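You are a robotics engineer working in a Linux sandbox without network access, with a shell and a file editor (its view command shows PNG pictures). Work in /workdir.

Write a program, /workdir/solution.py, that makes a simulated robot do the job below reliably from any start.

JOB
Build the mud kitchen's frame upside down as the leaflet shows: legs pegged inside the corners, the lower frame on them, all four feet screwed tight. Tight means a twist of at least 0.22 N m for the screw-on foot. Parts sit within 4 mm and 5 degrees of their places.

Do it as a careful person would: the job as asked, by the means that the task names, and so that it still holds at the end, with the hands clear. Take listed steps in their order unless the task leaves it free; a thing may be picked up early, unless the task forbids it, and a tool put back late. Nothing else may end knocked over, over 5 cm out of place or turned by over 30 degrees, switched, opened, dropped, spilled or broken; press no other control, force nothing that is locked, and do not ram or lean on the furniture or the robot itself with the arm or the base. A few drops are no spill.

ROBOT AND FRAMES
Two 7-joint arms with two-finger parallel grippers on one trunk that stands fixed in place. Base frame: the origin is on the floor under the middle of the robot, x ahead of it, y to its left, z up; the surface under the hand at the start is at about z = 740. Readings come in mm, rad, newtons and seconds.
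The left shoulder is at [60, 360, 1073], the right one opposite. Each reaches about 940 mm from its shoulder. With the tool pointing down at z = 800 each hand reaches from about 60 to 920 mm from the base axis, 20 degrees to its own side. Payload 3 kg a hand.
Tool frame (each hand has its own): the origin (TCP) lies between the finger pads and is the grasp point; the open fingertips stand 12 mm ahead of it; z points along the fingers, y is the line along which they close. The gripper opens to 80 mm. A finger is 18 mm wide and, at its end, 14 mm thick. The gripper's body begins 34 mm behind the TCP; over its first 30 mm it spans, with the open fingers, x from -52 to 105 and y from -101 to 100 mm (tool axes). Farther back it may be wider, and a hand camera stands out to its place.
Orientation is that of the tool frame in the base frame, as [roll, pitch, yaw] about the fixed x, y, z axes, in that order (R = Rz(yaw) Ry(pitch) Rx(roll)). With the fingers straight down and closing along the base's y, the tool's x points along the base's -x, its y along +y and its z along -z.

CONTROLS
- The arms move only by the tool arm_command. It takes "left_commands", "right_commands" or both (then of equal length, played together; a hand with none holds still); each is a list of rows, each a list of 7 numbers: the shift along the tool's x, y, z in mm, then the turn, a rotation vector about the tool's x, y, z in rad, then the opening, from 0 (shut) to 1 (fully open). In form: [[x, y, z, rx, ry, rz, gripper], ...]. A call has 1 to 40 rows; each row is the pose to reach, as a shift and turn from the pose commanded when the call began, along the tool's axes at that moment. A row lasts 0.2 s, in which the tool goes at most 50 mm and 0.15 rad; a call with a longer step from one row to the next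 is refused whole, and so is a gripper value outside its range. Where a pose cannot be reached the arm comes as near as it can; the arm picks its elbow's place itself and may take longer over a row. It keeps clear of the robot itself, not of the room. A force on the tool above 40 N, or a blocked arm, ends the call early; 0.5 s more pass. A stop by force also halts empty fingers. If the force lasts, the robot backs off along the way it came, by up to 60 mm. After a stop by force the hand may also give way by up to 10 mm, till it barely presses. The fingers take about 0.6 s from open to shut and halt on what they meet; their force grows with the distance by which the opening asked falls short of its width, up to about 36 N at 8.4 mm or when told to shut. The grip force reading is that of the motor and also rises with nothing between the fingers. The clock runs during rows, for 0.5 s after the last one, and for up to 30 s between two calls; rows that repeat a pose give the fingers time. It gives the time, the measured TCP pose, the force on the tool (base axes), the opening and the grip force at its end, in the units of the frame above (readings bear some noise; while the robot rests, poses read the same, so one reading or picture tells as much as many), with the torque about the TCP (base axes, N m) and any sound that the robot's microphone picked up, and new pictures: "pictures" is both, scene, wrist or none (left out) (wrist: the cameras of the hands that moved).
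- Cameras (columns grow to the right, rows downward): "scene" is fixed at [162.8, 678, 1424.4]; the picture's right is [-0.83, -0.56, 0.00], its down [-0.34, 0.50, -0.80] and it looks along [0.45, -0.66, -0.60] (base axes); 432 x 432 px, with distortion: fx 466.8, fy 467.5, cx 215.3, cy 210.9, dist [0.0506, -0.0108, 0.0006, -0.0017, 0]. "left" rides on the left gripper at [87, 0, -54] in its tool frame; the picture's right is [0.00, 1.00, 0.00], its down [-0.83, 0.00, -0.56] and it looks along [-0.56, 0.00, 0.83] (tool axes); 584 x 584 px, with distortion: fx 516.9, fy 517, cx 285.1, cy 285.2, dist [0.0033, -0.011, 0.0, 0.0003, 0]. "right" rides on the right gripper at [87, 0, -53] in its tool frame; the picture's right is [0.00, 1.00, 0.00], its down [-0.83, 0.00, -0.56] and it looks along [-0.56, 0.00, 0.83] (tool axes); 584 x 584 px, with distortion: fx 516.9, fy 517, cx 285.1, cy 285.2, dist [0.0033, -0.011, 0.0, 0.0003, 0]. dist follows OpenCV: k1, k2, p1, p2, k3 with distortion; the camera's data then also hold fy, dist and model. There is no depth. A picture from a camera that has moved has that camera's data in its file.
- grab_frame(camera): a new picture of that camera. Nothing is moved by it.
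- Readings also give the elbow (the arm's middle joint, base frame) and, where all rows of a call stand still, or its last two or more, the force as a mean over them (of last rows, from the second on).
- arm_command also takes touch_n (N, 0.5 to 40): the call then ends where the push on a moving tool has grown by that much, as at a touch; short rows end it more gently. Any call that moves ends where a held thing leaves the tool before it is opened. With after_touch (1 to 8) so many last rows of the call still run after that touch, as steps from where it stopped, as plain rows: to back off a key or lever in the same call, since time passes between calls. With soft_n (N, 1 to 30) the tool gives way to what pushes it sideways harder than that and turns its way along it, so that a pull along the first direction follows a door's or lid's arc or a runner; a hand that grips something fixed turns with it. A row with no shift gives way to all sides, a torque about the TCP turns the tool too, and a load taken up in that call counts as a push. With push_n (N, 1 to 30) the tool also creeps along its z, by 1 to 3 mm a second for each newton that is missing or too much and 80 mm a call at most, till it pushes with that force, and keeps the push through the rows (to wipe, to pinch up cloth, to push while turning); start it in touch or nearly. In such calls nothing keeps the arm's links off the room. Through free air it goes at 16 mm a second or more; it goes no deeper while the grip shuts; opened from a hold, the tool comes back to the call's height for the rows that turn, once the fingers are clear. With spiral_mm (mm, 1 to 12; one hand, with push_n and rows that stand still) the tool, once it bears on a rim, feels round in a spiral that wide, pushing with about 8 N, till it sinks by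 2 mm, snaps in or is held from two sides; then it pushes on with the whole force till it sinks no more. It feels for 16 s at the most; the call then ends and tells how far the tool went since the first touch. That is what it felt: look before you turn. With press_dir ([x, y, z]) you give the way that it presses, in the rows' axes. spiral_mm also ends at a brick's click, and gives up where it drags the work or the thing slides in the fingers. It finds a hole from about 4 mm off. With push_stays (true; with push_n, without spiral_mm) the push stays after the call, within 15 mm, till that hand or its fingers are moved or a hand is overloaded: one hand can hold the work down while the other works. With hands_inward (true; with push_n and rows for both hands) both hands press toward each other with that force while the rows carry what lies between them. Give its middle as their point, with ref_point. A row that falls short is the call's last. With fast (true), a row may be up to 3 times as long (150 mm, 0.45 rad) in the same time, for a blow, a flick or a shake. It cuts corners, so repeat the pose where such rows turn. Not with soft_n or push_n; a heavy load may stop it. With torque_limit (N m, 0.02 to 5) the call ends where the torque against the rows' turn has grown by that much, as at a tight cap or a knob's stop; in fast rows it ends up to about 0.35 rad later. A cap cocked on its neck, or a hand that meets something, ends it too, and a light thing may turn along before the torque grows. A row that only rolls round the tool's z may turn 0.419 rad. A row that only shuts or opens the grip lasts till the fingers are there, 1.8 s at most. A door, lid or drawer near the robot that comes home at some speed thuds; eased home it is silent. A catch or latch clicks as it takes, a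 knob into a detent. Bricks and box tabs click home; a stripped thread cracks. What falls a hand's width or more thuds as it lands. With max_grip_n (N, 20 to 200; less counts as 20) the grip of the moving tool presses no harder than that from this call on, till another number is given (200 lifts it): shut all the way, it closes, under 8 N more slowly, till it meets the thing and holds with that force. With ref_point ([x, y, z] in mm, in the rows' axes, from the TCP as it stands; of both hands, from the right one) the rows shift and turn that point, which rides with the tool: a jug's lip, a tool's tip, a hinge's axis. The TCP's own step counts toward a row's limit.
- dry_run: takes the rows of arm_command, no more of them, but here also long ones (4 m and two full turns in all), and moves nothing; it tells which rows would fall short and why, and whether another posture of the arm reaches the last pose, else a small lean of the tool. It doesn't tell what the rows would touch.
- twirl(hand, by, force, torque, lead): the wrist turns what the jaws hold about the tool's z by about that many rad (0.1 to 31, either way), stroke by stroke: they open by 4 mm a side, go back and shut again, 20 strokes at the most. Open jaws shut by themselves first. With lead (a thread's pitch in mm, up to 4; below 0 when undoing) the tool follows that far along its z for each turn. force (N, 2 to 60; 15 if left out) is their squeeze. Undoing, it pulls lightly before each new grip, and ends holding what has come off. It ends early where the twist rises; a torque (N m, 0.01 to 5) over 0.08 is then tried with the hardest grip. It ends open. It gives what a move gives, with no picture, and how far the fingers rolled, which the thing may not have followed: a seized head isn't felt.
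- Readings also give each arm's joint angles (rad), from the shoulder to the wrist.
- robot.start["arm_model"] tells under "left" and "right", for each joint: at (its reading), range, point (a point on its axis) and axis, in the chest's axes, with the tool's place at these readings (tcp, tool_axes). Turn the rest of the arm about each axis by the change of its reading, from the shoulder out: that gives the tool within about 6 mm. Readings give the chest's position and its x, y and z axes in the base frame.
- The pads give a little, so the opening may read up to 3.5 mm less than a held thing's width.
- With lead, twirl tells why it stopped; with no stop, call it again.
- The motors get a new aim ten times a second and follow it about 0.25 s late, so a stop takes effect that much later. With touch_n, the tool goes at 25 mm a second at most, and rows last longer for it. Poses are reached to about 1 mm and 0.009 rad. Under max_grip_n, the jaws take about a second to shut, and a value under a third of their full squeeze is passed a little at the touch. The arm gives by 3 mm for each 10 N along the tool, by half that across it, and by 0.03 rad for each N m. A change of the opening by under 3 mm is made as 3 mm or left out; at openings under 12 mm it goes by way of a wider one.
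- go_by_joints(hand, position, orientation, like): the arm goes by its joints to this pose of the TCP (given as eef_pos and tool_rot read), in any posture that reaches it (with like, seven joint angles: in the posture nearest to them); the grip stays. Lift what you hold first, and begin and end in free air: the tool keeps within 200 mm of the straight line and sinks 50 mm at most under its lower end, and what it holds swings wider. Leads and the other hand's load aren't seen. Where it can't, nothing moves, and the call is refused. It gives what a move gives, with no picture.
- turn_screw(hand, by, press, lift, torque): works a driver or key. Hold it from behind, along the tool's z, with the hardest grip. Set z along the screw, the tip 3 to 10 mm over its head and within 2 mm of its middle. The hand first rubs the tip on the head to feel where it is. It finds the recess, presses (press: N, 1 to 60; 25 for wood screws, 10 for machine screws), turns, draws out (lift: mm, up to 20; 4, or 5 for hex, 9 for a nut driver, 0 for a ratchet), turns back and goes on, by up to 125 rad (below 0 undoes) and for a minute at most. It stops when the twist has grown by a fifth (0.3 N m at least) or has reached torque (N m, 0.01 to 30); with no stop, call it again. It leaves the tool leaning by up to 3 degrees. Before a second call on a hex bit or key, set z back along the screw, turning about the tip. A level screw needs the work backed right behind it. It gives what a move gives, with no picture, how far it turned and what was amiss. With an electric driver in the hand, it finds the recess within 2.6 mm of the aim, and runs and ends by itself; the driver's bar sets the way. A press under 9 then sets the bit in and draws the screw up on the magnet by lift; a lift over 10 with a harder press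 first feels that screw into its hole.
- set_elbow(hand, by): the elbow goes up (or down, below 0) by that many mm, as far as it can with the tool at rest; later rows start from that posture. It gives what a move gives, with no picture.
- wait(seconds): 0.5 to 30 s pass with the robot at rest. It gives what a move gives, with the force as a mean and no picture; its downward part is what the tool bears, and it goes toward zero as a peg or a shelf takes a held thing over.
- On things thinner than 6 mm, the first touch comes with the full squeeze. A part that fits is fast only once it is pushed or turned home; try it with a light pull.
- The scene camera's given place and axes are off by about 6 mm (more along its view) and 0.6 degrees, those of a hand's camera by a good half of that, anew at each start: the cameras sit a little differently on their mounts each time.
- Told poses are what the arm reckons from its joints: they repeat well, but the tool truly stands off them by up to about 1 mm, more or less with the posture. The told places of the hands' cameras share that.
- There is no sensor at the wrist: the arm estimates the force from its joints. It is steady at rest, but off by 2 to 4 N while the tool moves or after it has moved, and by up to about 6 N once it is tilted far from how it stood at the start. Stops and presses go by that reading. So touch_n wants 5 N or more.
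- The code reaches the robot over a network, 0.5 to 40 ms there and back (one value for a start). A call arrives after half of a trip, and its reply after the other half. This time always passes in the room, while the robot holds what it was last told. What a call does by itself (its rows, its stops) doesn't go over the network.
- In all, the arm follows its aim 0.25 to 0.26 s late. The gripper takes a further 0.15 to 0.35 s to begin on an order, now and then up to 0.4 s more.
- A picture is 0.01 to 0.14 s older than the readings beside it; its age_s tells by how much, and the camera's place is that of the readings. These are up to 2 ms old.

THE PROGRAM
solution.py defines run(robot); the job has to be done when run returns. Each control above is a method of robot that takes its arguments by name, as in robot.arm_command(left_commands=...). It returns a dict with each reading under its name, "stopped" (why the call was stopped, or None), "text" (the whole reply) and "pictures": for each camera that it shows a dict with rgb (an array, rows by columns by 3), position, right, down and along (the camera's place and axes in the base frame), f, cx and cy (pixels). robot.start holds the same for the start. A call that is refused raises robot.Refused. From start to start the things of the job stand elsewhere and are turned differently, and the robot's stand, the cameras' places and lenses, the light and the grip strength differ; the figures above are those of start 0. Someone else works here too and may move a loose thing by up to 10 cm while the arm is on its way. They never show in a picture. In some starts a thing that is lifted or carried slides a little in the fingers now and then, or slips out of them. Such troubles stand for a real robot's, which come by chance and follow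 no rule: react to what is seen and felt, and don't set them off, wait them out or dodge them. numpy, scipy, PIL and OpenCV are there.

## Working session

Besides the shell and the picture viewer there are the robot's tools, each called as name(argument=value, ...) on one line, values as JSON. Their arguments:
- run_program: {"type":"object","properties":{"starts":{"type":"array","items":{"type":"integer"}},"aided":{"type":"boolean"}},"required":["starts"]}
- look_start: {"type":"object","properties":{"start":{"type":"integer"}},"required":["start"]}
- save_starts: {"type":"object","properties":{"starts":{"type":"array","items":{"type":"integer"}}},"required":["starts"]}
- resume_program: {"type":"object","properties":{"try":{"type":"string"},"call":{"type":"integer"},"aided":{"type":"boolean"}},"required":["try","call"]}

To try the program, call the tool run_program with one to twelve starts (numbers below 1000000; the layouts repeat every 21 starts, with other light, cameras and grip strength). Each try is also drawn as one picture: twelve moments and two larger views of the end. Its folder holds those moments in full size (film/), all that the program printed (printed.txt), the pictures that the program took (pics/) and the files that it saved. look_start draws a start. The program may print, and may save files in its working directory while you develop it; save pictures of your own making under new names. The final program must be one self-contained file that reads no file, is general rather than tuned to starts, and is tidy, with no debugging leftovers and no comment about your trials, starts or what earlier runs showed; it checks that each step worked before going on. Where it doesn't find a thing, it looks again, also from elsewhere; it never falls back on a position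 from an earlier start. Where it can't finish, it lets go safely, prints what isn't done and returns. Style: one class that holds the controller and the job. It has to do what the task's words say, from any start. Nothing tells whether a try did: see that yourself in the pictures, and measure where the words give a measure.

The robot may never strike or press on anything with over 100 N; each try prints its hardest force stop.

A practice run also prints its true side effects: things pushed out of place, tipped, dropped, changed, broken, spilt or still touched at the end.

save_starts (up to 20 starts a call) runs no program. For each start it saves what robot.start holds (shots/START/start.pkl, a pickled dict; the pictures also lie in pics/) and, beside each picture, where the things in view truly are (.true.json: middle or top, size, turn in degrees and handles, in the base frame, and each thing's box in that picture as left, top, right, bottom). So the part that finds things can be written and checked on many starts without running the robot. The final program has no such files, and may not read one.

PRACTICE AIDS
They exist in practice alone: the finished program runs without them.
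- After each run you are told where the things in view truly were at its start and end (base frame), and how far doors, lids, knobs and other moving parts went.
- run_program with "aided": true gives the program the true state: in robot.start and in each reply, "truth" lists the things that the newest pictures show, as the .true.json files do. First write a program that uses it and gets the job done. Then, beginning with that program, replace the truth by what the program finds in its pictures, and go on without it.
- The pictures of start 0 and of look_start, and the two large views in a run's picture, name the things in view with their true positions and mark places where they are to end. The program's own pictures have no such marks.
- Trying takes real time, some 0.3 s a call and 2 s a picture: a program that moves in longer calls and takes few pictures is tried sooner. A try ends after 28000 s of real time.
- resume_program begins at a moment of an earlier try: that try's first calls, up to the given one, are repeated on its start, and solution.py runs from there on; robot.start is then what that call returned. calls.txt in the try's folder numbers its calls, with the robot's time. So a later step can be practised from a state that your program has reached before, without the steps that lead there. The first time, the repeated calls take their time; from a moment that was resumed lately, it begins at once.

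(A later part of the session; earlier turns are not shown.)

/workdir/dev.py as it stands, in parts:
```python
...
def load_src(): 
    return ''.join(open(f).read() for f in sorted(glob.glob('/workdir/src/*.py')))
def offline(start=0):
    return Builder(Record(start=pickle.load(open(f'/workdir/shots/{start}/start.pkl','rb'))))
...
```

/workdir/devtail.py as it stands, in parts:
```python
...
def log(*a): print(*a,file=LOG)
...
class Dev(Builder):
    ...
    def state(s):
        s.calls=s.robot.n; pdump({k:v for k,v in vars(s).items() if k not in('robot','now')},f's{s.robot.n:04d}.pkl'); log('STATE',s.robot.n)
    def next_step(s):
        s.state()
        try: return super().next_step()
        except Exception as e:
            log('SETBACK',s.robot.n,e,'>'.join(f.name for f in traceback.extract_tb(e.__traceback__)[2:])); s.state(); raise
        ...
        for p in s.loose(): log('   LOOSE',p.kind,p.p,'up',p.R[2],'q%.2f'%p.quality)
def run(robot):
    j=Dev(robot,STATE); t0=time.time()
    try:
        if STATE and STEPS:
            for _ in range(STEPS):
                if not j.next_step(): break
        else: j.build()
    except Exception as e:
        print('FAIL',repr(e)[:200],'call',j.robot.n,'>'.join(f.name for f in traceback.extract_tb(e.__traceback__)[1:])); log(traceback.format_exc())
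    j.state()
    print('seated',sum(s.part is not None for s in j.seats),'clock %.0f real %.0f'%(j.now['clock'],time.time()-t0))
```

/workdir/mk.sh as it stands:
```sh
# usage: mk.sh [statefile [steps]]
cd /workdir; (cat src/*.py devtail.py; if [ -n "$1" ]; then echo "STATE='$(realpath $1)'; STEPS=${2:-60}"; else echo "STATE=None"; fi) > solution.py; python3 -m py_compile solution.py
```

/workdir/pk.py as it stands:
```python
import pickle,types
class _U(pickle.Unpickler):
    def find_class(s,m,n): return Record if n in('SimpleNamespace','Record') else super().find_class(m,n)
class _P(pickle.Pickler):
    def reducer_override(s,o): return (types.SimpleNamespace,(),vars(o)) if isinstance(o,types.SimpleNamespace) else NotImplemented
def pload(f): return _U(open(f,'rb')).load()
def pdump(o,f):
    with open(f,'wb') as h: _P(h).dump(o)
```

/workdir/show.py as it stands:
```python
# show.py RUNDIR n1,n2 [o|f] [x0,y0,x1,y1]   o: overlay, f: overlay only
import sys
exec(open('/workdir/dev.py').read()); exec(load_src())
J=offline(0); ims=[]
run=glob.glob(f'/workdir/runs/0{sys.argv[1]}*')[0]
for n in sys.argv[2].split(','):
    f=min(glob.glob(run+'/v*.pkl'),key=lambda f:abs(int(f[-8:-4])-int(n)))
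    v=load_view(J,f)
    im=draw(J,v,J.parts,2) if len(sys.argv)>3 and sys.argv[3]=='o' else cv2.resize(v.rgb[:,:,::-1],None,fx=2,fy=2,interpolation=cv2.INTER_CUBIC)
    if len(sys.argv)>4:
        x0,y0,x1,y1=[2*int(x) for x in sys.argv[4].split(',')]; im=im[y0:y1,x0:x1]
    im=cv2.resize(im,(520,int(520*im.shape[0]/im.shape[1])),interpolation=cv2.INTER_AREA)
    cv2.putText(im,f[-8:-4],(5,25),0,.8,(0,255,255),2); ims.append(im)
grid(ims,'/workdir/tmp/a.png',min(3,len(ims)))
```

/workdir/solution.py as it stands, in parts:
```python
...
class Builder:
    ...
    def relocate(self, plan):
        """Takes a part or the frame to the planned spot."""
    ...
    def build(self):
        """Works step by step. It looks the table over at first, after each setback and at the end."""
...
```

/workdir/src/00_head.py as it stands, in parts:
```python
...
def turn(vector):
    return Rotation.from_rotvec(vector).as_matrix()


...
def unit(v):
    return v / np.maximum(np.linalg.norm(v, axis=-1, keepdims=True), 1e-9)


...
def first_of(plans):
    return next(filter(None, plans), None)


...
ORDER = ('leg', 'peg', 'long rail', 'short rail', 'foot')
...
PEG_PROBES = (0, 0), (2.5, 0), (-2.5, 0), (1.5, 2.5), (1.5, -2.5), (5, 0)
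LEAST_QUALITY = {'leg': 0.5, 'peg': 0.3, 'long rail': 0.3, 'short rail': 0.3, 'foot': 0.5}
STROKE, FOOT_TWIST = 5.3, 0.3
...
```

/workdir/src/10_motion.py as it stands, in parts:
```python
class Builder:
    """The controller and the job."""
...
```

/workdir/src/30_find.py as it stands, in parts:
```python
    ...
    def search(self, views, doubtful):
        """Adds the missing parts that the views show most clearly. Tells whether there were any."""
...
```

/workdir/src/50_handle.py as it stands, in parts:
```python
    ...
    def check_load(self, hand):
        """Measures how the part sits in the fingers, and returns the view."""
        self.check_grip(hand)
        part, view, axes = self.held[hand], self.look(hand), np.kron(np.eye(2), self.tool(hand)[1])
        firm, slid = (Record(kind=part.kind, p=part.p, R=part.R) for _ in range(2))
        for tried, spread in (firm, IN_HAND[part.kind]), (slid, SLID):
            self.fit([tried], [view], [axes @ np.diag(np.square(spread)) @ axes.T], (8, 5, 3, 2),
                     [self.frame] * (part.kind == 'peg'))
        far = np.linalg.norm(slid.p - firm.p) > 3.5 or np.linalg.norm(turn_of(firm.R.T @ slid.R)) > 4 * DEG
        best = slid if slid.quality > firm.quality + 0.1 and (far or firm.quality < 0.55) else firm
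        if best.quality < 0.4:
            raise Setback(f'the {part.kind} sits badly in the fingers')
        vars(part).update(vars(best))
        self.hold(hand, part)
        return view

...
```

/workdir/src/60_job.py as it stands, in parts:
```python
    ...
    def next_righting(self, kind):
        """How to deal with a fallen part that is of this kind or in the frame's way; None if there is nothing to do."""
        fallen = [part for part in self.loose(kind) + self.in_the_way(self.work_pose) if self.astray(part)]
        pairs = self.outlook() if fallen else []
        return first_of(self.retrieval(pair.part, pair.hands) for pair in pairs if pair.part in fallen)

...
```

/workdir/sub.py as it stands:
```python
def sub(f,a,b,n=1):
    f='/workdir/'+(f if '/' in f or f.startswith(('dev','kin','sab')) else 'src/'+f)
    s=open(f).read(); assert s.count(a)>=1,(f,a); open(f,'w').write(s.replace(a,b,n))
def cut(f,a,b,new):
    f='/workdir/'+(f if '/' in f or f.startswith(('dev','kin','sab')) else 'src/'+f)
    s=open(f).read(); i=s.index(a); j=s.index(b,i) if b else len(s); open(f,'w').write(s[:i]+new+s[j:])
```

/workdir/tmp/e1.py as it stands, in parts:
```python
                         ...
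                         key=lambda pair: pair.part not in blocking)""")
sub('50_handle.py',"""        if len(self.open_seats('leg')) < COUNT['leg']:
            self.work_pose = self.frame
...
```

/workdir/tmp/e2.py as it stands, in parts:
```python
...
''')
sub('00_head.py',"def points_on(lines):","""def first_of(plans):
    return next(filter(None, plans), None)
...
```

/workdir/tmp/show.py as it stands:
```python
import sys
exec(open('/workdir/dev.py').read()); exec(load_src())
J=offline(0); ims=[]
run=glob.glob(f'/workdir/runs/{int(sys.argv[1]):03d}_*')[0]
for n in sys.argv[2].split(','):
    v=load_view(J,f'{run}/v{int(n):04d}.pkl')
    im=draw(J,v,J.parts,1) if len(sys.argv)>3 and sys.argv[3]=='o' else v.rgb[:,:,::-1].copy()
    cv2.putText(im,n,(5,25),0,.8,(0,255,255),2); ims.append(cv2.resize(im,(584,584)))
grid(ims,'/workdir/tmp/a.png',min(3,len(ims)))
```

View /workdir/tmp/a.png

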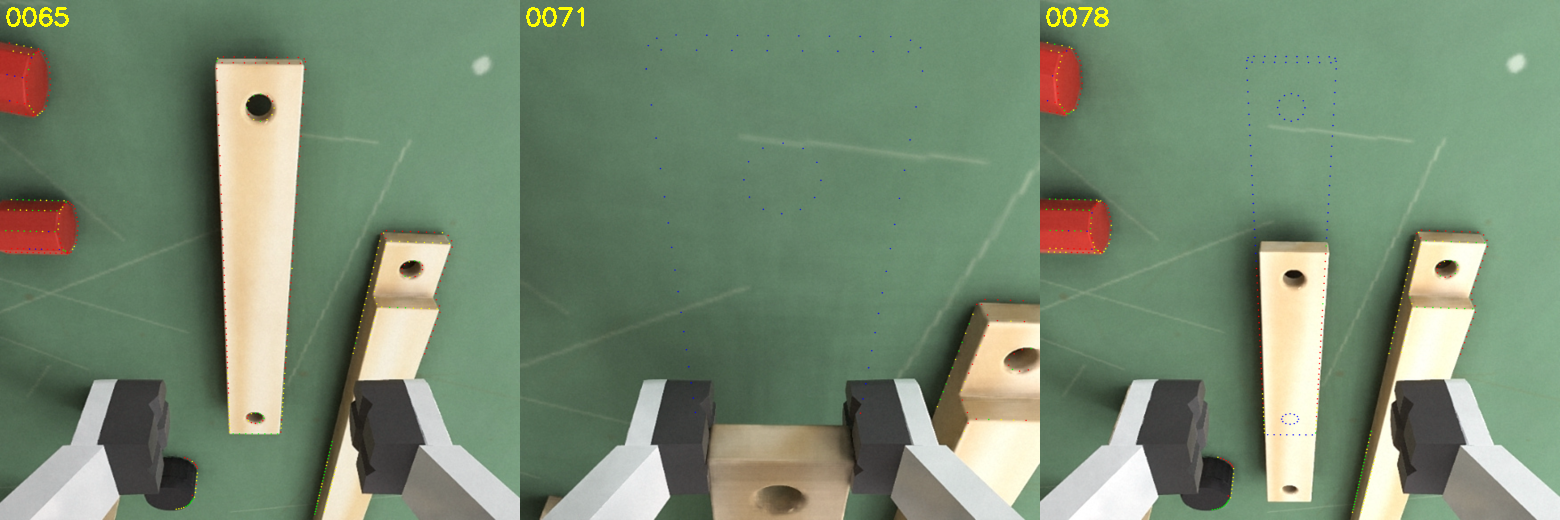

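```bash
cd /workdir; cat > mkr.py <<'EOF'
# mkr.py STEPS run:call ...   dev build that picks its state by the robot's clock
import sys,glob,re
src=''.join(open(f).read() for f in sorted(glob.glob('/workdir/src/*.py')))+open('/workdir/devtail.py').read()
states={}
for a in sys.argv[2:]:
    r,n=a.split(':'); d=glob.glob(f'/workdir/runs/0{r}')[0]
    c=[float(m[2]) for l in open(d+'/log.txt') if (m:=re.match(r' #(\d+) (\d+)s',l)) and int(m[1])<=int(n)][-1]
    states[c]=f'{d}/s{int(n):04d}.pkl'; open(states[c]).close()
print(states)
open('/workdir/solution.py','w').write(src+f"STATES={states!r}; STEPS={sys.argv[1]}\n")
EOF
python3 - <<'EOF'
from sub import *
cut('devtail.py',"def run(robot):",None,'''    def relocate(s,plan):
        w=plan.way; log('PLAN',plan.part.kind,plan.part.p,'DRAG' if not w else 'PASS' if w.first else 'TIP' if plan.spot.R[2,2]<.99 else 'PARK',plan.spot.p); super().relocate(plan)
class Enough(Exception): pass
def run(robot):
    c=robot.start['clock']; state=STATES[min(STATES,key=lambda k:abs(k-c))] if c>5 else None
    j=Dev(robot,state); t0=time.time(); j.budget=STEPS if state else 999
    try: j.build()
    except Enough: pass
    except Exception as e:
        print('FAIL',repr(e)[:200],'call',j.robot.n,'>'.join(f.name for f in traceback.extract_tb(e.__traceback__)[1:])); log(traceback.format_exc())
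    j.state()
    print('seated',sum(s.part is not None for s in j.seats),'clock %.0f real %.0f'%(j.now['clock'],time.time()-t0))
''')
sub('devtail.py',"""        s.state()
        try: return""","""        s.state(); s.budget-=1
        if s.budget<0: raise Enough
        try: return""")
sub('devtail.py',"s.calls=s.robot.n; pdump({k:v for k,v in vars(s).items() if k not in('robot','now')}","s.calls=s.robot.n; pdump({k:v for k,v in vars(s).items() if k not in('robot','now','budget')}")
EOF
grep -n "^SETBACK" runs/028_start36/log.txt runs/028_start37/log.txt | head -30 | cut -c1-120 | sed -n '1,2p;16,19p'; python3 mkr.py 3 28_start36:161 28_start37:247 30_start57:335; python3 -m py_compile solution.py
```

```text
runs/028_start36/log.txt:169:SETBACK 103 a foot isn't where it was fit_next>pick>pick>recheck
runs/028_start36/log.txt:258:SETBACK 161 the leg isn't between the fingers as it should be fit_next>pick>pick>check_load
runs/028_start37/log.txt:418:SETBACK 247 the long rail isn't between the fingers as it should be fit_next>fit_rail>bring
runs/028_start37/log.txt:513:SETBACK 313 no long rail can be taken fit_next
runs/028_start37/log.txt:556:SETBACK 346 no long rail can be taken fit_next
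runs/028_start37/log.txt:598:SETBACK 378 no long rail can be taken fit_next
{276.0: '/workdir/runs/028_start36/s0161.pkl', 389.0: '/workdir/runs/028_start37/s0247.pkl', 508.0: '/workdir/runs/030_start57/s0335.pkl'}
```

resume_program(try="028_start36", call=161, aided=true)

```text
start 36: the program ran to its end; ended at 467 s after 118 calls; force stops 0; side effects: none; picture: runs/031_start36/film.png
truly, at the start (base frame, mm): upturned top frame middle [633.0, -114.0, 773.0], turned -94.0 degrees; pine leg middle [555.0, 334.0, 839.0], turned -81.0 degrees; pine leg middle [725.0, -342.0, 839.0], turned 163.0 degrees; red locking peg middle [459.0, -420.0, 751.0], turned -11.0 degrees; pine leg middle [834.0, -382.0, 839.0], turned -118.0 degrees; red locking peg middle [503.0, -360.0, 751.0], turned -10.0 degrees; pine leg middle [804.0, 61.0, 839.0], turned -168.0 degrees; red locking peg middle [558.0, 135.0, 751.0], turned -4.0 degrees; long lower rail middle [820.0, 332.0, 749.0], turned 2.0 degrees; short lower rail middle [669.0, 231.0, 749.0], turned 167.0 degrees; long lower rail middle [639.0, -542.0, 749.0], turned 179.0 degrees; short lower rail middle [589.0, -651.0, 749.0], turned 29.0 degrees; screw-on foot middle [847.0, 217.0, 750.0], turned 89.0 degrees; screw-on foot middle [446.0, -102.0, 750.0], turned -42.0 degrees; screw-on foot middle [739.0, -466.0, 750.0], turned 94.0 degrees; screw-on foot middle [694.0, 128.0, 750.0], turned -115.0 degrees
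truly, at the end (base frame, mm): upturned top frame middle [632.0, -113.0, 773.0], turned -94.0 degrees; pine leg middle [509.0, 269.0, 839.0], turned 13.0 degrees; red locking peg middle [465.0, 186.0, 751.0], turned 5.0 degrees; pine leg middle [535.0, -256.0, 849.0], turned 86.0 degrees; red locking peg middle [459.0, -420.0, 751.0], turned -11.0 degrees; pine leg middle [711.0, -268.0, 849.0], turned 86.0 degrees; red locking peg middle [503.0, -360.0, 751.0], turned -10.0 degrees; pine leg middle [731.0, 29.0, 849.0], turned 86.0 degrees; red locking peg middle [558.0, 135.0, 751.0], turned -4.0 degrees; long lower rail middle [809.0, 361.0, 749.0], turned -28.0 degrees; short lower rail middle [669.0, 231.0, 749.0], turned 167.0 degrees; long lower rail middle [639.0, -542.0, 749.0], turned 179.0 degrees; short lower rail middle [589.0, -651.0, 749.0], turned 29.0 degrees; screw-on foot middle [446.0, -102.0, 750.0], turned -42.0 degrees; screw-on foot middle [739.0, -466.0, 750.0], turned 94.0 degrees; screw-on foot middle [780.0, 271.0, 750.0], turned -115.0 degrees
setback: the leg isn't between the fingers as it should be
seated 3 clock 467 real 199
```

resume_program(try="028_start37", call=247, aided=true)

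```text
start 37: the program ran to its end; ended at 684 s after 166 calls; force stops 0; side effects: none; picture: runs/032_start37/film.png
truly, at the start (base frame, mm): upturned top frame middle [579.0, -84.0, 773.0], turned -95.0 degrees; pine leg middle [487.0, 146.0, 839.0], turned -52.0 degrees; red locking peg middle [402.0, 199.0, 751.0], turned -11.0 degrees; pine leg middle [537.0, -528.0, 839.0], turned -151.0 degrees; red locking peg middle [407.0, -264.0, 751.0], turned -25.0 degrees; pine leg middle [476.0, -542.0, 839.0], turned -22.0 degrees; red locking peg middle [512.0, -336.0, 751.0], turned -29.0 degrees; pine leg middle [825.0, 302.0, 839.0], turned 153.0 degrees; red locking peg middle [573.0, 202.0, 751.0], turned 15.0 degrees; long lower rail middle [551.0, 335.0, 749.0], turned 3.0 degrees; short lower rail middle [509.0, 477.0, 749.0], turned -145.0 degrees; long lower rail middle [785.0, -400.0, 749.0], turned -94.0 degrees; short lower rail middle [577.0, -459.0, 749.0], turned -8.0 degrees; screw-on foot middle [781.0, 57.0, 750.0], turned -97.0 degrees; screw-on foot middle [389.0, -142.0, 750.0], turned 89.0 degrees; screw-on foot middle [617.0, -397.0, 750.0], turned 89.0 degrees
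truly, at the end (base frame, mm): upturned top frame middle [578.0, -84.0, 773.0], turned -95.0 degrees; pine leg middle [503.0, 71.0, 849.0], turned -95.0 degrees; red locking peg middle [503.0, 89.0, 780.0], turned 166.0 degrees; pine leg middle [655.0, -239.0, 849.0], turned -95.0 degrees; red locking peg middle [477.0, -242.0, 780.0], turned 166.0 degrees; pine leg middle [478.0, -225.0, 849.0], turned 85.0 degrees; red locking peg middle [653.0, -257.0, 780.0], turned 4.0 degrees; pine leg middle [679.0, 56.0, 849.0], turned 85.0 degrees; red locking peg middle [680.0, 74.0, 780.0], turned 4.0 degrees; long lower rail middle [506.0, 296.0, 749.0], turned 58.0 degrees; short lower rail middle [509.0, 477.0, 749.0], turned -145.0 degrees; long lower rail middle [786.0, -405.0, 749.0], turned -92.0 degrees; short lower rail middle [577.0, -459.0, 749.0], turned -8.0 degrees; screw-on foot middle [751.0, 210.0, 750.0], turned -128.0 degrees; screw-on foot middle [389.0, -142.0, 750.0], turned 89.0 degrees; screw-on foot middle [617.0, -397.0, 750.0], turned 89.0 degrees
setback: the long rail isn't between the fingers as it should be
setback: the long rail sits badly in the fingers
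seated 8 clock 684 real 318
```

resume_program(try="030_start57", call=335, aided=true)

```text
start 57: the program ran to its end; ended at 654 s after 89 calls; force stops 0; side effects: none; picture: runs/033_start57/film.png
truly, at the start (base frame, mm): upturned top frame middle [633.0, -114.0, 773.0], turned -94.0 degrees; pine leg middle [555.0, 334.0, 839.0], turned -81.0 degrees; red locking peg middle [465.0, 186.0, 751.0], turned 5.0 degrees; pine leg middle [725.0, -342.0, 839.0], turned 163.0 degrees; red locking peg middle [459.0, -420.0, 751.0], turned -11.0 degrees; pine leg middle [834.0, -382.0, 839.0], turned -118.0 degrees; red locking peg middle [503.0, -360.0, 751.0], turned -10.0 degrees; pine leg middle [804.0, 61.0, 839.0], turned -168.0 degrees; red locking peg middle [558.0, 135.0, 751.0], turned -4.0 degrees; long lower rail middle [820.0, 332.0, 749.0], turned 2.0 degrees; short lower rail middle [669.0, 231.0, 749.0], turned 167.0 degrees; long lower rail middle [639.0, -542.0, 749.0], turned 179.0 degrees; short lower rail middle [589.0, -651.0, 749.0], turned 29.0 degrees; screw-on foot middle [847.0, 217.0, 750.0], turned 89.0 degrees; screw-on foot middle [739.0, -466.0, 750.0], turned 94.0 degrees; screw-on foot middle [694.0, 128.0, 750.0], turned -115.0 degrees
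truly, at the end (base frame, mm): upturned top frame middle [633.0, -120.0, 773.0], turned -95.0 degrees; pine leg middle [558.0, 36.0, 849.0], turned -95.0 degrees; pine leg middle [531.0, -260.0, 849.0], turned 85.0 degrees; red locking peg middle [530.0, -277.0, 780.0], turned 166.0 degrees; pine leg middle [708.0, -276.0, 849.0], turned 85.0 degrees; red locking peg middle [705.0, -293.0, 780.0], turned 4.0 degrees; pine leg middle [735.0, 20.0, 849.0], turned 85.0 degrees; long lower rail middle [544.0, -111.0, 929.0], turned -95.0 degrees; short lower rail middle [669.0, 231.0, 749.0], turned 167.0 degrees; long lower rail middle [480.0, 302.0, 749.0], turned 97.0 degrees; short lower rail middle [589.0, -651.0, 749.0], turned 29.0 degrees; screw-on foot middle [808.0, 241.0, 750.0], turned 89.0 degrees; screw-on foot middle [446.0, -102.0, 750.0], turned -42.0 degrees; screw-on foot middle [739.0, -466.0, 750.0], turned 94.0 degrees; screw-on foot middle [808.0, 183.0, 750.0], turned -84.0 degrees
seated 9 clock 654 real 156
```

```bash
cd /workdir; for r in 031_start36 032_start37 033_start57; do echo == $r; grep "^PLAN\|^SETBACK\|^PICK\|^PUT" runs/$r/log.txt | cut -c1-140; done; sed -n '/^PLAN/,/^STATE/p' runs/033_start57/log.txt | cut -c1-190 | head -48
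```

```text
== 031_start36
PLAN long rail [822.76 331.14 748.78] PARK [810. 360. 749.]
PICK long rail left [822.76 331.14 748.78] tilt 0 ease 27
PUT [810. 360. 749.]
PLAN leg [562.67 291.76 754.94] PASS [510. 270. 740.]
PICK leg left [562.67 291.76 754.94] tilt 0 ease 11
SETBACK 219 the leg isn't between the fingers as it should be relocate>relocate>pick>pick>check_load>check_grip
PLAN leg [562.2  289.02 755.43] PASS [510. 270. 740.]
PICK leg left [562.2  289.02 755.43] tilt 0 ease 11
PUT [510. 270. 740.]
== 032_start37
PLAN long rail [537.99 320.09 754.39] PASS [510. 300. 749.]
PICK long rail right [537.99 320.09 754.39] tilt 15 ease 30
PUT [510. 300. 749.]
PICK long rail right [ 783.81 -400.18  749.03] tilt 0 ease 30
SETBACK 318 the long rail isn't between the fingers as it should be fit_next>pick>pick>check_load>check_grip
PICK long rail right [507.69 297.11 748.78] tilt 0 ease 30
SETBACK 370 the long rail sits badly in the fingers fit_next>fit_rail>engages>check_load
PUT [506.35 296.56 748.8 ]
== 033_start57
PLAN long rail [ 625.6  -515.95  749.22] PASS [480. 300. 749.]
PICK long rail right [ 625.6  -515.95  749.22] tilt 0 ease 30
PUT [480. 300. 749.]
PICK long rail left [820.31 330.9  748.3 ] tilt 0 ease 30
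PLAN long rail [ 625.6  -515.95  749.22] PASS [480. 300. 749.]
PICK long rail right [ 625.6  -515.95  749.22] tilt 0 ease 30
 #372 584s go<hover r n10 p[598.8, -520.8, 865.2] F[-1.5, -0.3, 0.4] w42.2 q[ 0.9  1.1 -1.3  2.1  1.2  1.1 -1.1]    
 #373 look r hover<pick<pick
    fit long rail [ 625.91 -515.96  749.2 ] d[ 0.31 -0.   -0.02] r[-0.   -0.   -0.02] q1.00 n148
 #374 585s go<pick r n2 p[624.3, -515.9, 795.7] F[-0.1, -1.0, 1.0] w42.2 q[ 0.8  1.2 -1.2  2.   1.3  1.1 -1.1]    
 #375 585s pick<pick r n1 p[626.0, -515.7, 776.1] F[-2.0, -2.0, 0.6] w42.2 q[ 0.8  1.2 -1.1  2.   1.3  1.  -1.1]    
 #376 587s pick<pick r n3 p[623.9, -515.8, 756.3] F[-1.0, -2.1, 0.7] w42.2 q[ 0.8  1.2 -1.1  1.9  1.3  1.  -1.1] {'touch_n': 12}   
 #377 588s set_jaws<pick r n1 p[623.9, -515.8, 756.3] F[-1.4, -1.7, 1.4] w29.6 q[ 0.8  1.2 -1.1  1.9  1.3  1.  -1.1] {'max_grip_n': 200}   
 #378 589s pick<pick r n3 p[624.1, -515.2, 788.0] F[-1.2, -1.7, -1.0] w29.6 q[ 0.8  1.2 -1.2  2.   1.3  1.1 -1.1]    
 #379 look r check_load<pick<pick
    fit long rail [ 626.15 -515.55  780.69] d[ 0.04 -0.18 -0.21] r[ 0.03 -0.28 -0.07] q1.00 n32
    fit long rail [ 626.13 -515.53  780.35] d[ 0.02 -0.17 -0.55] r[-0.01  0.07 -0.05] q1.00 n32
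 #380 596s go<bring r n28 p[556.3, -0.0, 1119.1] F[-3.1, 0.0, -2.5] w29.6 q[ 1.6  0.4 -1.3  2.2  2.   1.6 -1.7]    
 #381 look r check_load<bring<hand_over
    fit long rail [ 558.07    6.45 1119.15] d[ 0.15  0.12 -0.07] r[ 0.12  0.05 -0.07] q1.00 n32
    fit long rail [ 558.05    6.68 1119.12] d[ 0.13  0.36 -0.09] r[-0.09  0.05  0.05] q1.00 n32
 #382 600s hand_over<relocate l n15 p[544.6, 73.1, 1102.0] F[-0.8, -2.0, 3.2] w42.2 q[ 0.7  0.1 -0.5  2.2  1.5  1.4 -1.7]    
 #383 601s hand_over<relocate l n3 p[539.9, 42.2, 1094.1] F[0.1, -1.3, 4.2] w42.2 q[ 0.7  0.1 -0.4  2.2  1.5  1.4 -1.7]    
 #384 603s hand_over<relocate l n6 p[537.3, 14.4, 1088.1] F[0.3, -1.0, 3.6] w42.2 q[ 0.7  0.1 -0.4  2.2  1.6  1.3 -1.7] {'touch_n': 10}   
 #385 604s set_jaws<hand_over l n1 p[538.0, 14.8, 1087.6] F[3.2, -1.5, 2.7] w29.6 q[ 0.7  0.1 -0.4  2.2  1.6  1.3 -1.7] {'max_grip_n': 200}   
 #386 605s set_jaws<draw_off r n1 p[556.8, -0.6, 1118.9] F[-3.1, -1.1, -0.9] w37.7 q[ 1.6  0.4 -1.3  2.2  2.   1.6 -1.7]    
 #387 606s draw_off<hand_over r n3 p[557.1, -69.7, 1119.2] F[-3.3, -2.0, -0.3] w37.7 q[ 1.5  0.4 -1.4  2.3  1.9  1.7 -1.7]    
 #388 610s go_home<go r n16 p[398.0, -600.1, 1202.1] F[-0.1, -1.1, 0.2] w37.7 q[ 1.3  0.8 -2.3  2.2  0.6  1.6 -1.7]    
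 #389 616s go<bring l n24 p[476.0, 339.2, 788.6] F[-0.2, 1.3, 0.7] w29.6 q[ 0.5  0.3 -0.4  2.6 -0.4  0.3 -0.9]    
 #390 look l check_load<bring<relocate
    fit long rail [480.86 298.48 778.21] d[0.07 0.27 0.17] r[ 0.33  0.06 -0.06] q1.00 n38
    fit long rail [480.87 298.25 779.77] d[0.09 0.04 1.74] r[-0.55 -0.07 -0.07] q1.00 n38
PUT [480. 300. 749.]
 #391 618s put_down<put_down l n8 p[475.2, 340.6, 758.5] F[-0.8, 1.7, 2.2] w29.6 q[ 0.5  0.4 -0.4  2.6 -0.4  0.3 -0.9] {'touch_n': 10}   
 #392 619s set_jaws<draw_off l n1 p[475.1, 340.6, 758.5] F[-0.9, 1.7, 2.2] w41.8 q[ 0.5  0.4 -0.4  2.6 -0.4  0.3 -0.9]    
 #393 620s draw_off<let_go l n3 p[476.8, 327.1, 811.6] F[-1.0, 2.7, -0.3] w41.8 q[ 0.5  0.2 -0.4  2.6 -0.4  0.4 -0.9]    
 #394 622s go<hover l n2 p[475.3, 336.7, 870.9] F[-0.1, 0.5, 0.3] w41.8 q[ 0.5  0.  -0.4  2.6 -0.4  0.6 -1. ]    
 #395 look l hover<put_down<put_down
    fit long rail [479.83 300.76 749.01] d[-0.17  0.76  0.01] r[-0.   -0.    0.05] q1.00 n135
STATE 395
```

```bash
cd /workdir; sed -n '/^PLAN/,/^STATE/p' runs/032_start37/log.txt | grep -v "go<hover\|pick<pick r\|pick<pick l" | cut -c1-215 | head -64
```

```text
PLAN long rail [537.99 320.09 754.39] PASS [510. 300. 749.]
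PICK long rail right [537.99 320.09 754.39] tilt 15 ease 30
 #285 look r hover<pick<pick
    fit long rail [537.17 321.18 754.41] d[-0.83  1.08  0.02] r[-0.   -0.    0.19] q0.75 n190
 #286 468s go<pick r n2 p[405.9, 325.6, 799.1] F[0.8, 1.4, -0.4] w41.4 q[ 0.9  1.   0.4  1.2 -0.7  0.9  1.6]    
 #289 472s set_jaws<pick r n1 p[416.3, 324.2, 759.7] F[1.0, -0.1, -0.4] w18.1 q[ 0.9  1.1  0.4  1.2 -0.7  0.9  1.6] {'max_grip_n': 200}   
 #291 look r check_load<pick<pick
    fit long rail [538.2  320.04 786.28] d[ 0.96 -1.04  0.25] r[-0.05 -0.36 -0.22] q0.83 n50
    fit long rail [538.69 320.13 786.46] d[ 1.45 -0.95  0.44] r[-0.42 -0.53 -0.22] q0.86 n53
 #292 480s go<bring r n31 p[528.1, 63.7, 1120.4] F[1.1, 1.9, -1.2] w18.1 q[-0.2  0.5  1.2  1.6 -0.5  1.3 -1.7]    
 #293 484s go<bring r n16 p[562.9, -0.0, 1119.8] F[0.6, 0.6, -1.0] w18.1 q[-0.9  0.8  1.6  2.1 -0.3  0.6 -2.4]    
 #294 look r check_load<bring<hand_over
    fit long rail [ 444.65   24.33 1092.25] d[-0.29 -0.82 -0.8 ] r[ 0.31 -0.13  0.29] q0.89 n56
    fit long rail [ 444.07   24.98 1092.83] d[-0.87 -0.17 -0.22] r[1.18 0.14 0.32] q0.94 n57
 #295 488s hand_over<relocate l n13 p[458.0, 67.2, 1140.2] F[2.7, 1.3, -1.5] w42.0 q[ 1.  -0.3 -0.6  2.3  0.7  1.1 -0.2]    
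 #296 489s hand_over<relocate l n3 p[451.5, 48.1, 1118.3] F[1.8, 1.6, 1.1] w42.0 q[ 1.  -0.2 -0.6  2.3  0.7  1.1 -0.2]    
 #297 491s hand_over<relocate l n7 p[444.0, 28.4, 1096.7] F[2.6, -0.1, -1.2] w42.0 q[ 1.1 -0.2 -0.5  2.3  0.8  1.  -0.3] {'touch_n': 10}   
 #298 492s set_jaws<hand_over l n1 p[444.1, 28.5, 1096.7] F[2.3, 0.1, -0.8] w30.0 q[ 1.1 -0.2 -0.5  2.3  0.8  1.  -0.3] {'max_grip_n': 200}   
 #299 494s set_jaws<draw_off r n1 p[562.5, 0.4, 1120.1] F[0.6, 1.4, 0.8] w26.0 q[-0.9  0.8  1.6  2.1 -0.3  0.6 -2.4]    
 #300 495s draw_off<hand_over r n3 p[562.2, -50.2, 1169.7] F[-0.9, 0.8, -0.5] w26.0 q[-1.1  0.9  1.8  2.1 -0.3  0.8 -2.4]    
 #301 501s go_home<go r n26 p[401.6, -599.3, 1197.9] F[0.4, 1.3, -0.5] w26.0 q[-2.5  0.8  2.3  2.2 -0.6  1.6 -0.6]    
 #302 507s go<bring l n29 p[508.1, 300.3, 784.3] F[2.3, 1.7, -0.7] w30.0 q[ 0.8  0.4 -0.6  2.6 -0.2  0.1 -1.7]    
 #303 look l check_load<bring<relocate
    fit long rail [509.58 301.26 779.38] d[0.57 0.6  0.56] r[ 0.86 -0.4  -0.36] q1.00 n34
    fit long rail [509.21 300.53 780.36] d[ 0.2  -0.13  1.54] r[ 0.01  0.01 -0.31] q1.00 n32
PUT [510. 300. 749.]
 #304 509s put_down<put_down l n8 p[508.6, 299.0, 754.5] F[0.8, 1.9, 2.9] w30.0 q[ 0.7  0.5 -0.5  2.5 -0.1  0.1 -1.7] {'touch_n': 10}   
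 #305 511s set_jaws<draw_off l n1 p[508.6, 299.1, 754.6] F[0.7, 1.3, -0.7] w42.0 q[ 0.7  0.5 -0.5  2.5 -0.1  0.1 -1.7]    
 #306 512s draw_off<let_go l n3 p[500.5, 286.9, 806.4] F[2.2, 1.0, -2.7] w42.0 q[ 0.9  0.3 -0.6  2.6 -0.2  0.2 -1.7]    
 #308 look l hover<put_down<put_down
    fit long rail [508.07 297.05 749.03] d[-1.93 -2.95  0.03] r[-0.    0.    0.07] q1.00 n125
STATE 308
```

```bash
cd /workdir; awk '/#35[0-9] /,/SETBACK 370/' runs/032_start37/log.txt | cut -c1-235 | tail -32
```

```text
   LOOSE foot [ 387.72 -142.19  739.99] up [-0.  0.  1.] q0.87
   LOOSE long rail [507.69 297.11 748.78] up [0. 0. 1.] q0.78
   LOOSE long rail [ 784.49 -404.87  748.87] up [0. 0. 1.] q0.62
   LOOSE short rail [ 575.52 -459.02  749.04] up [-0.01  0.02  1.  ] q0.54
STATE 354
 #355 604s look_at<fit_next r n12 p[489.3, -125.4, 1133.1] F[1.0, 0.5, -0.4] w79.9 q[-1.2 -1.2  1.2  2.   0.9  1.7 -1.8]    
 #356 look r look_at<fit_next<next_step
    fit frame [577.58 -83.83 739.4 ] d[-0.53  0.4   0.01] r[ 0.   -0.    0.04] q0.95 n278
PICK long rail right [507.69 297.11 748.78] tilt 0 ease 30
 #357 609s go<hover r n16 p[450.1, 201.6, 863.1] F[-0.1, 0.4, -1.0] w42.0 q[-1.2 -1.5  1.7  1.6  1.5  1.5 -0.7]    
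 #358 look r hover<pick<pick
    fit long rail [506.35 296.56 748.8 ] d[-1.35 -0.55  0.03] r[ 0.   -0.   -0.24] q0.98 n189
 #359 610s go<pick r n2 p[461.0, 222.1, 795.8] F[0.2, 1.1, -0.9] w42.0 q[-1.3 -1.5  1.8  1.4  1.4  1.3 -0.6]    
 #360 611s pick<pick r n2 p[460.0, 222.3, 775.9] F[0.2, 0.1, -0.1] w42.0 q[-1.4 -1.5  1.9  1.4  1.4  1.3 -0.6]    
 #361 612s pick<pick r n3 p[460.3, 221.8, 755.2] F[1.0, 1.4, -1.2] w42.0 q[-1.4 -1.5  1.9  1.4  1.4  1.2 -0.6] {'touch_n': 12}   
 #362 614s set_jaws<pick r n1 p[460.3, 221.8, 755.3] F[0.7, 1.3, -0.9] w29.5 q[-1.4 -1.5  1.9  1.4  1.4  1.2 -0.6] {'max_grip_n': 200}   
 #363 615s pick<pick r n3 p[460.7, 221.8, 787.1] F[0.6, 0.3, -1.5] w29.5 q[-1.4 -1.4  1.9  1.4  1.4  1.3 -0.6]    
 #364 look r check_load<pick<pick
    fit long rail [506.56 296.76 780.4 ] d[-0.18  0.22 -0.03] r[ 0.24 -0.16 -0.05] q0.88 n71
    fit long rail [506.58 296.76 780.2 ] d[-0.16  0.21 -0.22] r[ 0.14 -0.16 -0.05] q0.86 n70
 #365 619s go<bring r n16 p[451.1, -185.1, 986.8] F[-0.4, 1.6, -1.3] w29.5 q[-1.  -1.   1.3  2.5  1.1  1.3 -1.8]    
 #366 look r check_load<bring<fit_rail
    fit long rail [457.63 -96.52 982.85] d[0.18 0.4  0.02] r[-0.    0.   -0.07] q0.55 n57
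    fit long rail [457.61 -96.54 983.11] d[0.16 0.38 0.28] r[ 0.12  0.04 -0.06] q0.60 n59
    stud [ 477.31 -224.57  948.44] [ 0.75 -0.5   0.  ]
 #367 620s carry<fit_rail r n2 p[482.5, -165.2, 978.4] F[0.8, 0.5, -1.7] w29.5 q[-1.1 -1.   1.4  2.4  1.1  1.3 -1.8]    
 #368 621s carry<engages r n1 p[483.7, -165.1, 970.0] F[0.5, 0.1, -0.8] w29.5 q[-1.1 -1.   1.4  2.4  1.1  1.3 -1.8]    
 #369 622s engages<fit_rail r n4 p[484.2, -165.3, 959.9] F[0.9, 1.1, -0.7] w29.5 q[-1.1 -1.   1.4  2.4  1.1  1.3 -1.8] {'touch_n': 6}   
 #370 look r check_load<engages<fit_rail
    fit long rail [490.58 -76.97 955.95] d[-0.14 -0.24 -0.  ] r[-0.08  0.01 -0.03] q0.38 n50
    fit long rail [489.56 -77.08 952.61] d[-1.17 -0.36 -3.34] r[-2.04 -0.32  0.55] q0.33 n45
SETBACK 370 the long rail sits badly in the fingers fit_next>fit_rail>engages>check_load
```

```bash
cd /workdir; python3 show.py 32_start37 364,366,370 o
```

```text
(no output)
```

View /workdir/tmp/a.png

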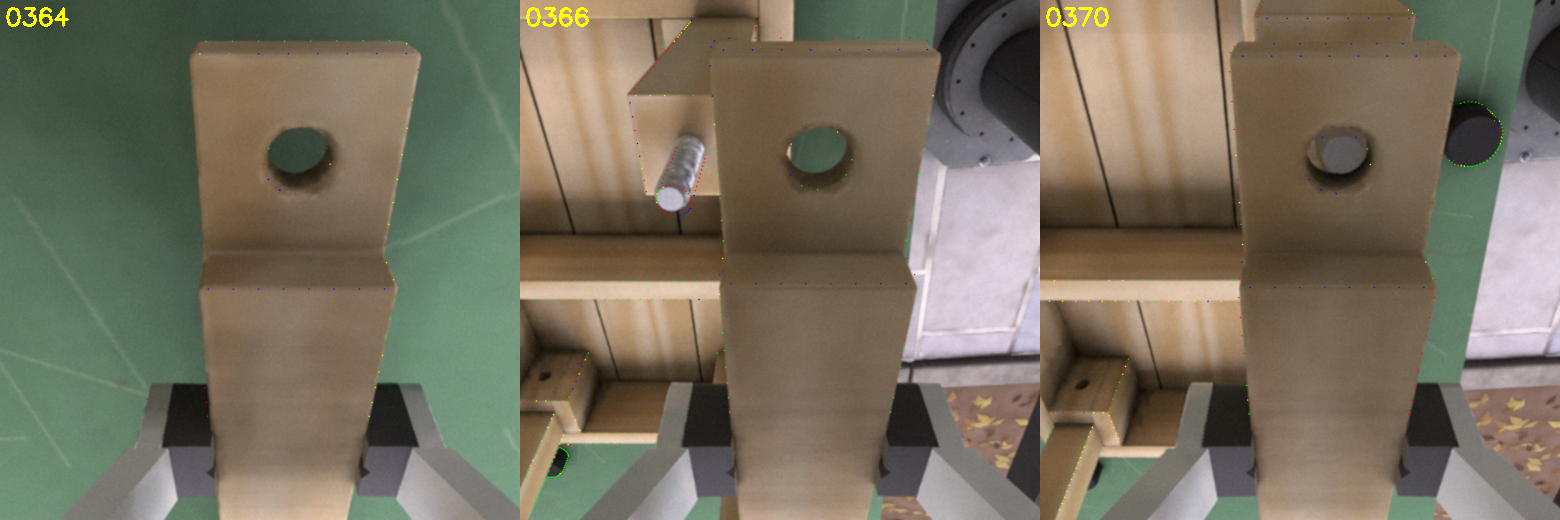

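```bash
cd /workdir; cat > tmp/q2.py <<'EOF'
exec(open('/workdir/dev.py').read()); exec(load_src())
import re,collections
Q=collections.defaultdict(list)
for f in glob.glob('runs/02[8]_*/log.txt')+glob.glob('runs/03*/log.txt'):
    L=open(f).read().split('\n')
    for i,l in enumerate(L):
        if ' look ' in l and 'check_load' in l.split()[3].split('<')[0] and 'fit' in L[i+2]:
            q=max(float(re.search(r' q([\d.]+)',x)[1]) for x in L[i+1:i+3]); Q[L[i+1].split('[')[0][8:].strip()].append(q)
for k,v in Q.items(): print(k,len(v),np.sort(v)[:12])
j=offline(0)
def elbow(h,q):
    m=j.arms[h]; P=np.array(m['point'],float); A=np.array(m['axis'],float); x=P[3].copy()
    for i in (2,1,0): x=P[i]+turn(A[i]*(q[i]-m['at'][i]))@(x-P[i])
    w=P[5].copy()
    for i in (4,3,2,1,0): w=P[i]+turn(A[i]*(q[i]-m['at'][i]))@(w-P[i])
    s=P[0]; a=unit(w-s); up=unit(Z-a*a[2]); e=x-s
    return np.degrees(np.arctan2(e@np.cross(a,up),e@up)),x+(0,0,1073)
for f in ['runs/030_start56/log.txt','runs/031_start36/log.txt','runs/032_start37/log.txt','runs/033_start57/log.txt']:
    out=[]
    for l in open(f):
        if m:=re.match(r' #(\d+) \d+s (\S+) (.) n\d+ p\[(.*?)\].* q\[(.*?)\]',l):
            h={'l':'left','r':'right'}[m[3]]; sw,e=elbow(h,np.array(m[5].split(),float)); out.append((int(m[1]),m[3],sw,e[2]))
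    for h in 'lr':
        o=[x for x in out if x[1]==h]; print(f[5:16],h,' '.join(f'{x[0]}:{x[2]:.0f}' for x in o[::max(1,len(o)//22)]),'| max %.0f minz %.0f'%(max(abs(x[2]) for x in o),min(x[3] for x in o)))
print(j.arms['left']['range'])
EOF
python3 tmp/q2.py
```

```text
foot 180 [0.76 0.83 0.83 0.89 0.9  0.9  0.93 0.94 0.97 0.97 0.97 1.  ]
leg 164 [0.67 0.9  0.9  0.91 0.91 0.92 0.92 0.92 0.92 0.92 0.92 0.93]
frame 20 [1. 1. 1. 1. 1. 1. 1. 1. 1. 1. 1. 1.]
peg 195 [0.67 0.77 0.77 0.77 0.78 0.79 0.79 0.8  0.81 0.81 0.81 0.83]
long rail 122 [0.38 0.52 0.55 0.55 0.55 0.57 0.57 0.6  0.6  0.6  0.6  0.62]
short rail 108 [0.5  0.57 0.6  0.6  0.63 0.63 0.63 0.67 0.67 0.67 0.67 0.7 ]
030_start56 l 2:-27 132:4 146:-8 160:0 193:8 207:8 221:14 282:11 297:6 341:22 355:13 367:10 416:-43 427:-74 438:-74 449:-43 460:-47 473:-50 486:-77 497:-83 508:-40 519:-16 668:24 | max 89 minz 1132
030_start56 r 1:15 41:0 61:-22 80:0 99:-7 118:10 170:0 235:-11 254:-8 271:-10 321:-9 373:-3 392:-2 531:-27 547:2 561:4 575:2 589:2 605:-32 621:-3 635:-29 649:2 682:21 | max 46 minz 1111
031_start36 l 162:29 164:30 166:68 170:67 174:17 178:-25 198:42 201:47 203:41 206:44 209:47 211:43 215:43 217:43 219:43 221:43 223:27 226:89 230:70 234:26 238:39 258:59 260:55 262:59 270:19 272:30 | max 89 minz 1099
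031_start36 r 182:2 184:-3 186:0 188:3 190:8 192:-4 194:-19 196:27 240:4 242:-6 244:3 246:1 248:6 250:-3 252:-15 254:19 266:3 267:3 268:0 269:0 273:-13 275:-13 276:-13 277:-14 278:-13 | max 27 minz 1208
032_start37 l 248:-7 249:-11 250:-18 251:-46 252:4 254:-3 256:8 258:-11 260:-23 262:12 264:34 266:-39 295:-11 296:-7 297:-6 298:-6 302:13 304:14 305:14 306:10 307:4 309:-37 323:-2 325:3 327:0 329:-3 331:-13 333:4 335:19 337:-27 382:-4 384:6 386:-3 388:-1 390:-6 392:3 394:15 396:-24 | max 46 minz 1313
032_start37 r 268:4 274:1 280:-15 286:19 289:21 293:49 301:47 314:-49 317:-47 320:-49 339:-100 345:-85 351:-55 357:-82 361:-73 365:-58 369:-59 373:-73 376:-70 380:-69 400:-89 406:-25 412:-39 | max 106 minz 1069
033_start57 l 340:-8 342:15 344:-8 346:1 348:-4 350:2 352:10 354:-15 382:3 383:2 384:2 385:2 389:7 391:9 392:9 393:4 394:0 396:2 398:13 400:16 401:12 402:18 403:18 404:16 406:1 408:2 409:2 410:2 411:2 413:2 414:2 416:2 417:2 418:2 419:2 420:2 421:2 422:2 423:2 | max 18 minz 1210
033_start57 r 336:-52 337:-54 338:-50 339:-47 356:-94 358:-105 360:-93 362:-84 364:-41 366:-42 368:-54 370:-55 372:-59 374:-61 375:-58 376:-58 377:-58 378:-61 380:-23 386:-23 387:-23 388:-47 | max 105 minz 1150
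[[-2.86234, 2.86234], [-1.72788, 1.72788], [-2.86234, 2.86234], [0.10472, 3.03687], [-2.86234, 2.86234], [-0.57596, 3.12414], [-3.64774, 2.07694]]
```

```bash
cd /workdir; python3 - <<'EOF'
from sub import *
sub('00_head.py',"LEAST_QUALITY = {'leg': 0.5, 'peg': 0.3, 'long rail': 0.3, 'short rail': 0.3, 'foot': 0.5}","LEAST_QUALITY = {'frame': 0.5, 'leg': 0.5, 'peg': 0.3, 'long rail': 0.25, 'short rail': 0.25, 'foot': 0.5}")
sub('50_handle.py',"if best.quality < 0.4:","if best.quality < LEAST_QUALITY[part.kind]:")
sub('devtail.py',"class Enough","""    def next_righting(s,kind):
        if s.budget>100 or not ALLKINDS: return super().next_righting(kind)
        plan=first_of(Builder.next_righting(s,k) for k in ORDER)
        if not plan: raise Enough
        return plan
ALLKINDS=False
class Enough""")
EOF
for s in 43 46 47 50 51 53; do ls runs/029_start$s/s0*.pkl | tr '\n' ' '; echo; done
```

```text
runs/029_start43/s0088.pkl runs/029_start43/s0187.pkl 
runs/029_start46/s0090.pkl runs/029_start46/s0189.pkl 
runs/029_start47/s0088.pkl runs/029_start47/s0187.pkl 
runs/029_start50/s0081.pkl runs/029_start50/s0180.pkl 
runs/029_start51/s0088.pkl runs/029_start51/s0187.pkl 
runs/029_start53/s0088.pkl runs/029_start53/s0121.pkl 
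```

```bash
cd /workdir; python3 mkr.py 5 29_start43:88 29_start46:90 29_start50:81 29_start51:88 29_start47:88; echo "ALLKINDS=True" >> solution.py
```

```text
{159.0: '/workdir/runs/029_start43/s0088.pkl', 154.0: '/workdir/runs/029_start46/s0090.pkl', 151.0: '/workdir/runs/029_start47/s0088.pkl', 153.0: '/workdir/runs/029_start51/s0088.pkl'}
```

```bash
cd /workdir; python3 - <<'EOF'
from sub import *
sub('/workdir/mkr.py',"""    c=[float(m[2]) for l in open(d+'/log.txt') if (m:=re.match(r' #(\\d+) (\\d+)s',l)) and int(m[1])<=int(n)][-1]""",
"""    c=[(float(m[2]),{'l':'left','r':'right'}[m[3]],eval(m[4])) for l in open(d+'/log.txt') if (m:=re.match(r' #(\\d+) (\\d+)s \\S+ (.) n\\d+ p\\[(.*?)\\]',l)) and int(m[1])<=int(n)][-1]""")
sub('devtail.py',"key=lambda k:abs(k-c))","key=lambda k:abs(k[0]-c)/5+np.linalg.norm(np.subtract(k[2],robot.start[k[1]+'_eef_pos'])))")
EOF
python3 mkr.py 5 29_start43:88 29_start46:90 29_start50:81 29_start51:88 29_start47:88; echo "ALLKINDS=True" >> solution.py
```

```text
{159.0: '/workdir/runs/029_start43/s0088.pkl', 154.0: '/workdir/runs/029_start46/s0090.pkl', 151.0: '/workdir/runs/029_start47/s0088.pkl', 153.0: '/workdir/runs/029_start51/s0088.pkl'}Traceback (most recent call last):
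  File "<stdin>", line 2, in <module>
  File "/workdir/sub.py", line 3, in sub
    s=open(f).read(); assert s.count(a)>=1,(f,a); open(f,'w').write(s.replace(a,b,n))
      ~~~~^^^
FileNotFoundError: [Errno 2] No such file or directory: '/workdir//workdir/mkr.py'
```

resume_program(try="029_start51", call=88, aided=true)

```text
start 51: the program ran to its end; ended at 422 s after 133 calls; force stops 0; side effects: none; picture: runs/034_start51/film.png
truly, at the start (base frame, mm): upturned top frame middle [569.0, -3.0, 773.0], turned -91.0 degrees; pine leg middle [835.0, 254.0, 839.0], turned 59.0 degrees; red locking peg middle [422.0, 313.0, 751.0], turned -39.0 degrees; pine leg middle [728.0, 1.0, 839.0], turned 141.0 degrees; red locking peg middle [414.0, -252.0, 751.0], turned -27.0 degrees; pine leg middle [617.0, -526.0, 839.0], turned 179.0 degrees; red locking peg middle [491.0, -245.0, 751.0], turned 16.0 degrees; pine leg middle [627.0, 248.0, 839.0], turned -109.0 degrees; red locking peg middle [489.0, 261.0, 751.0], turned -15.0 degrees; long lower rail middle [687.0, 389.0, 749.0], turned -18.0 degrees; short lower rail middle [537.0, 501.0, 749.0], turned 178.0 degrees; long lower rail middle [706.0, -441.0, 749.0], turned 4.0 degrees; short lower rail middle [495.0, -365.0, 749.0], turned -5.0 degrees; screw-on foot middle [765.0, 258.0, 750.0], turned 90.0 degrees; screw-on foot middle [407.0, -142.0, 750.0], turned 108.0 degrees; screw-on foot middle [720.0, -240.0, 750.0], turned 40.0 degrees
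truly, at the end (base frame, mm): upturned top frame middle [569.0, -3.0, 773.0], turned -91.0 degrees; pine leg middle [751.0, -122.0, 839.0], turned 6.0 degrees; pine leg middle [728.0, 1.0, 839.0], turned 141.0 degrees; red locking peg middle [414.0, -252.0, 751.0], turned -27.0 degrees; pine leg middle [617.0, -526.0, 839.0], turned 179.0 degrees; red locking peg middle [556.0, -432.0, 758.0], turned -134.0 degrees; pine leg middle [627.0, 248.0, 839.0], turned -109.0 degrees; long lower rail middle [615.0, 427.0, 749.0], turned -13.0 degrees; short lower rail middle [537.0, 501.0, 749.0], turned 178.0 degrees; long lower rail middle [706.0, -441.0, 749.0], turned 4.0 degrees; short lower rail middle [480.0, -438.0, 749.0], turned -41.0 degrees; screw-on foot middle [765.0, 258.0, 750.0], turned 90.0 degrees; screw-on foot middle [407.0, -142.0, 750.0], turned 108.0 degrees; screw-on foot middle [654.0, -154.0, 814.0], turned 57.0 degrees; leaflet middle [912.0, -117.0, 873.0], turned -76.0 degrees
seated 0 clock 422 real 298
```

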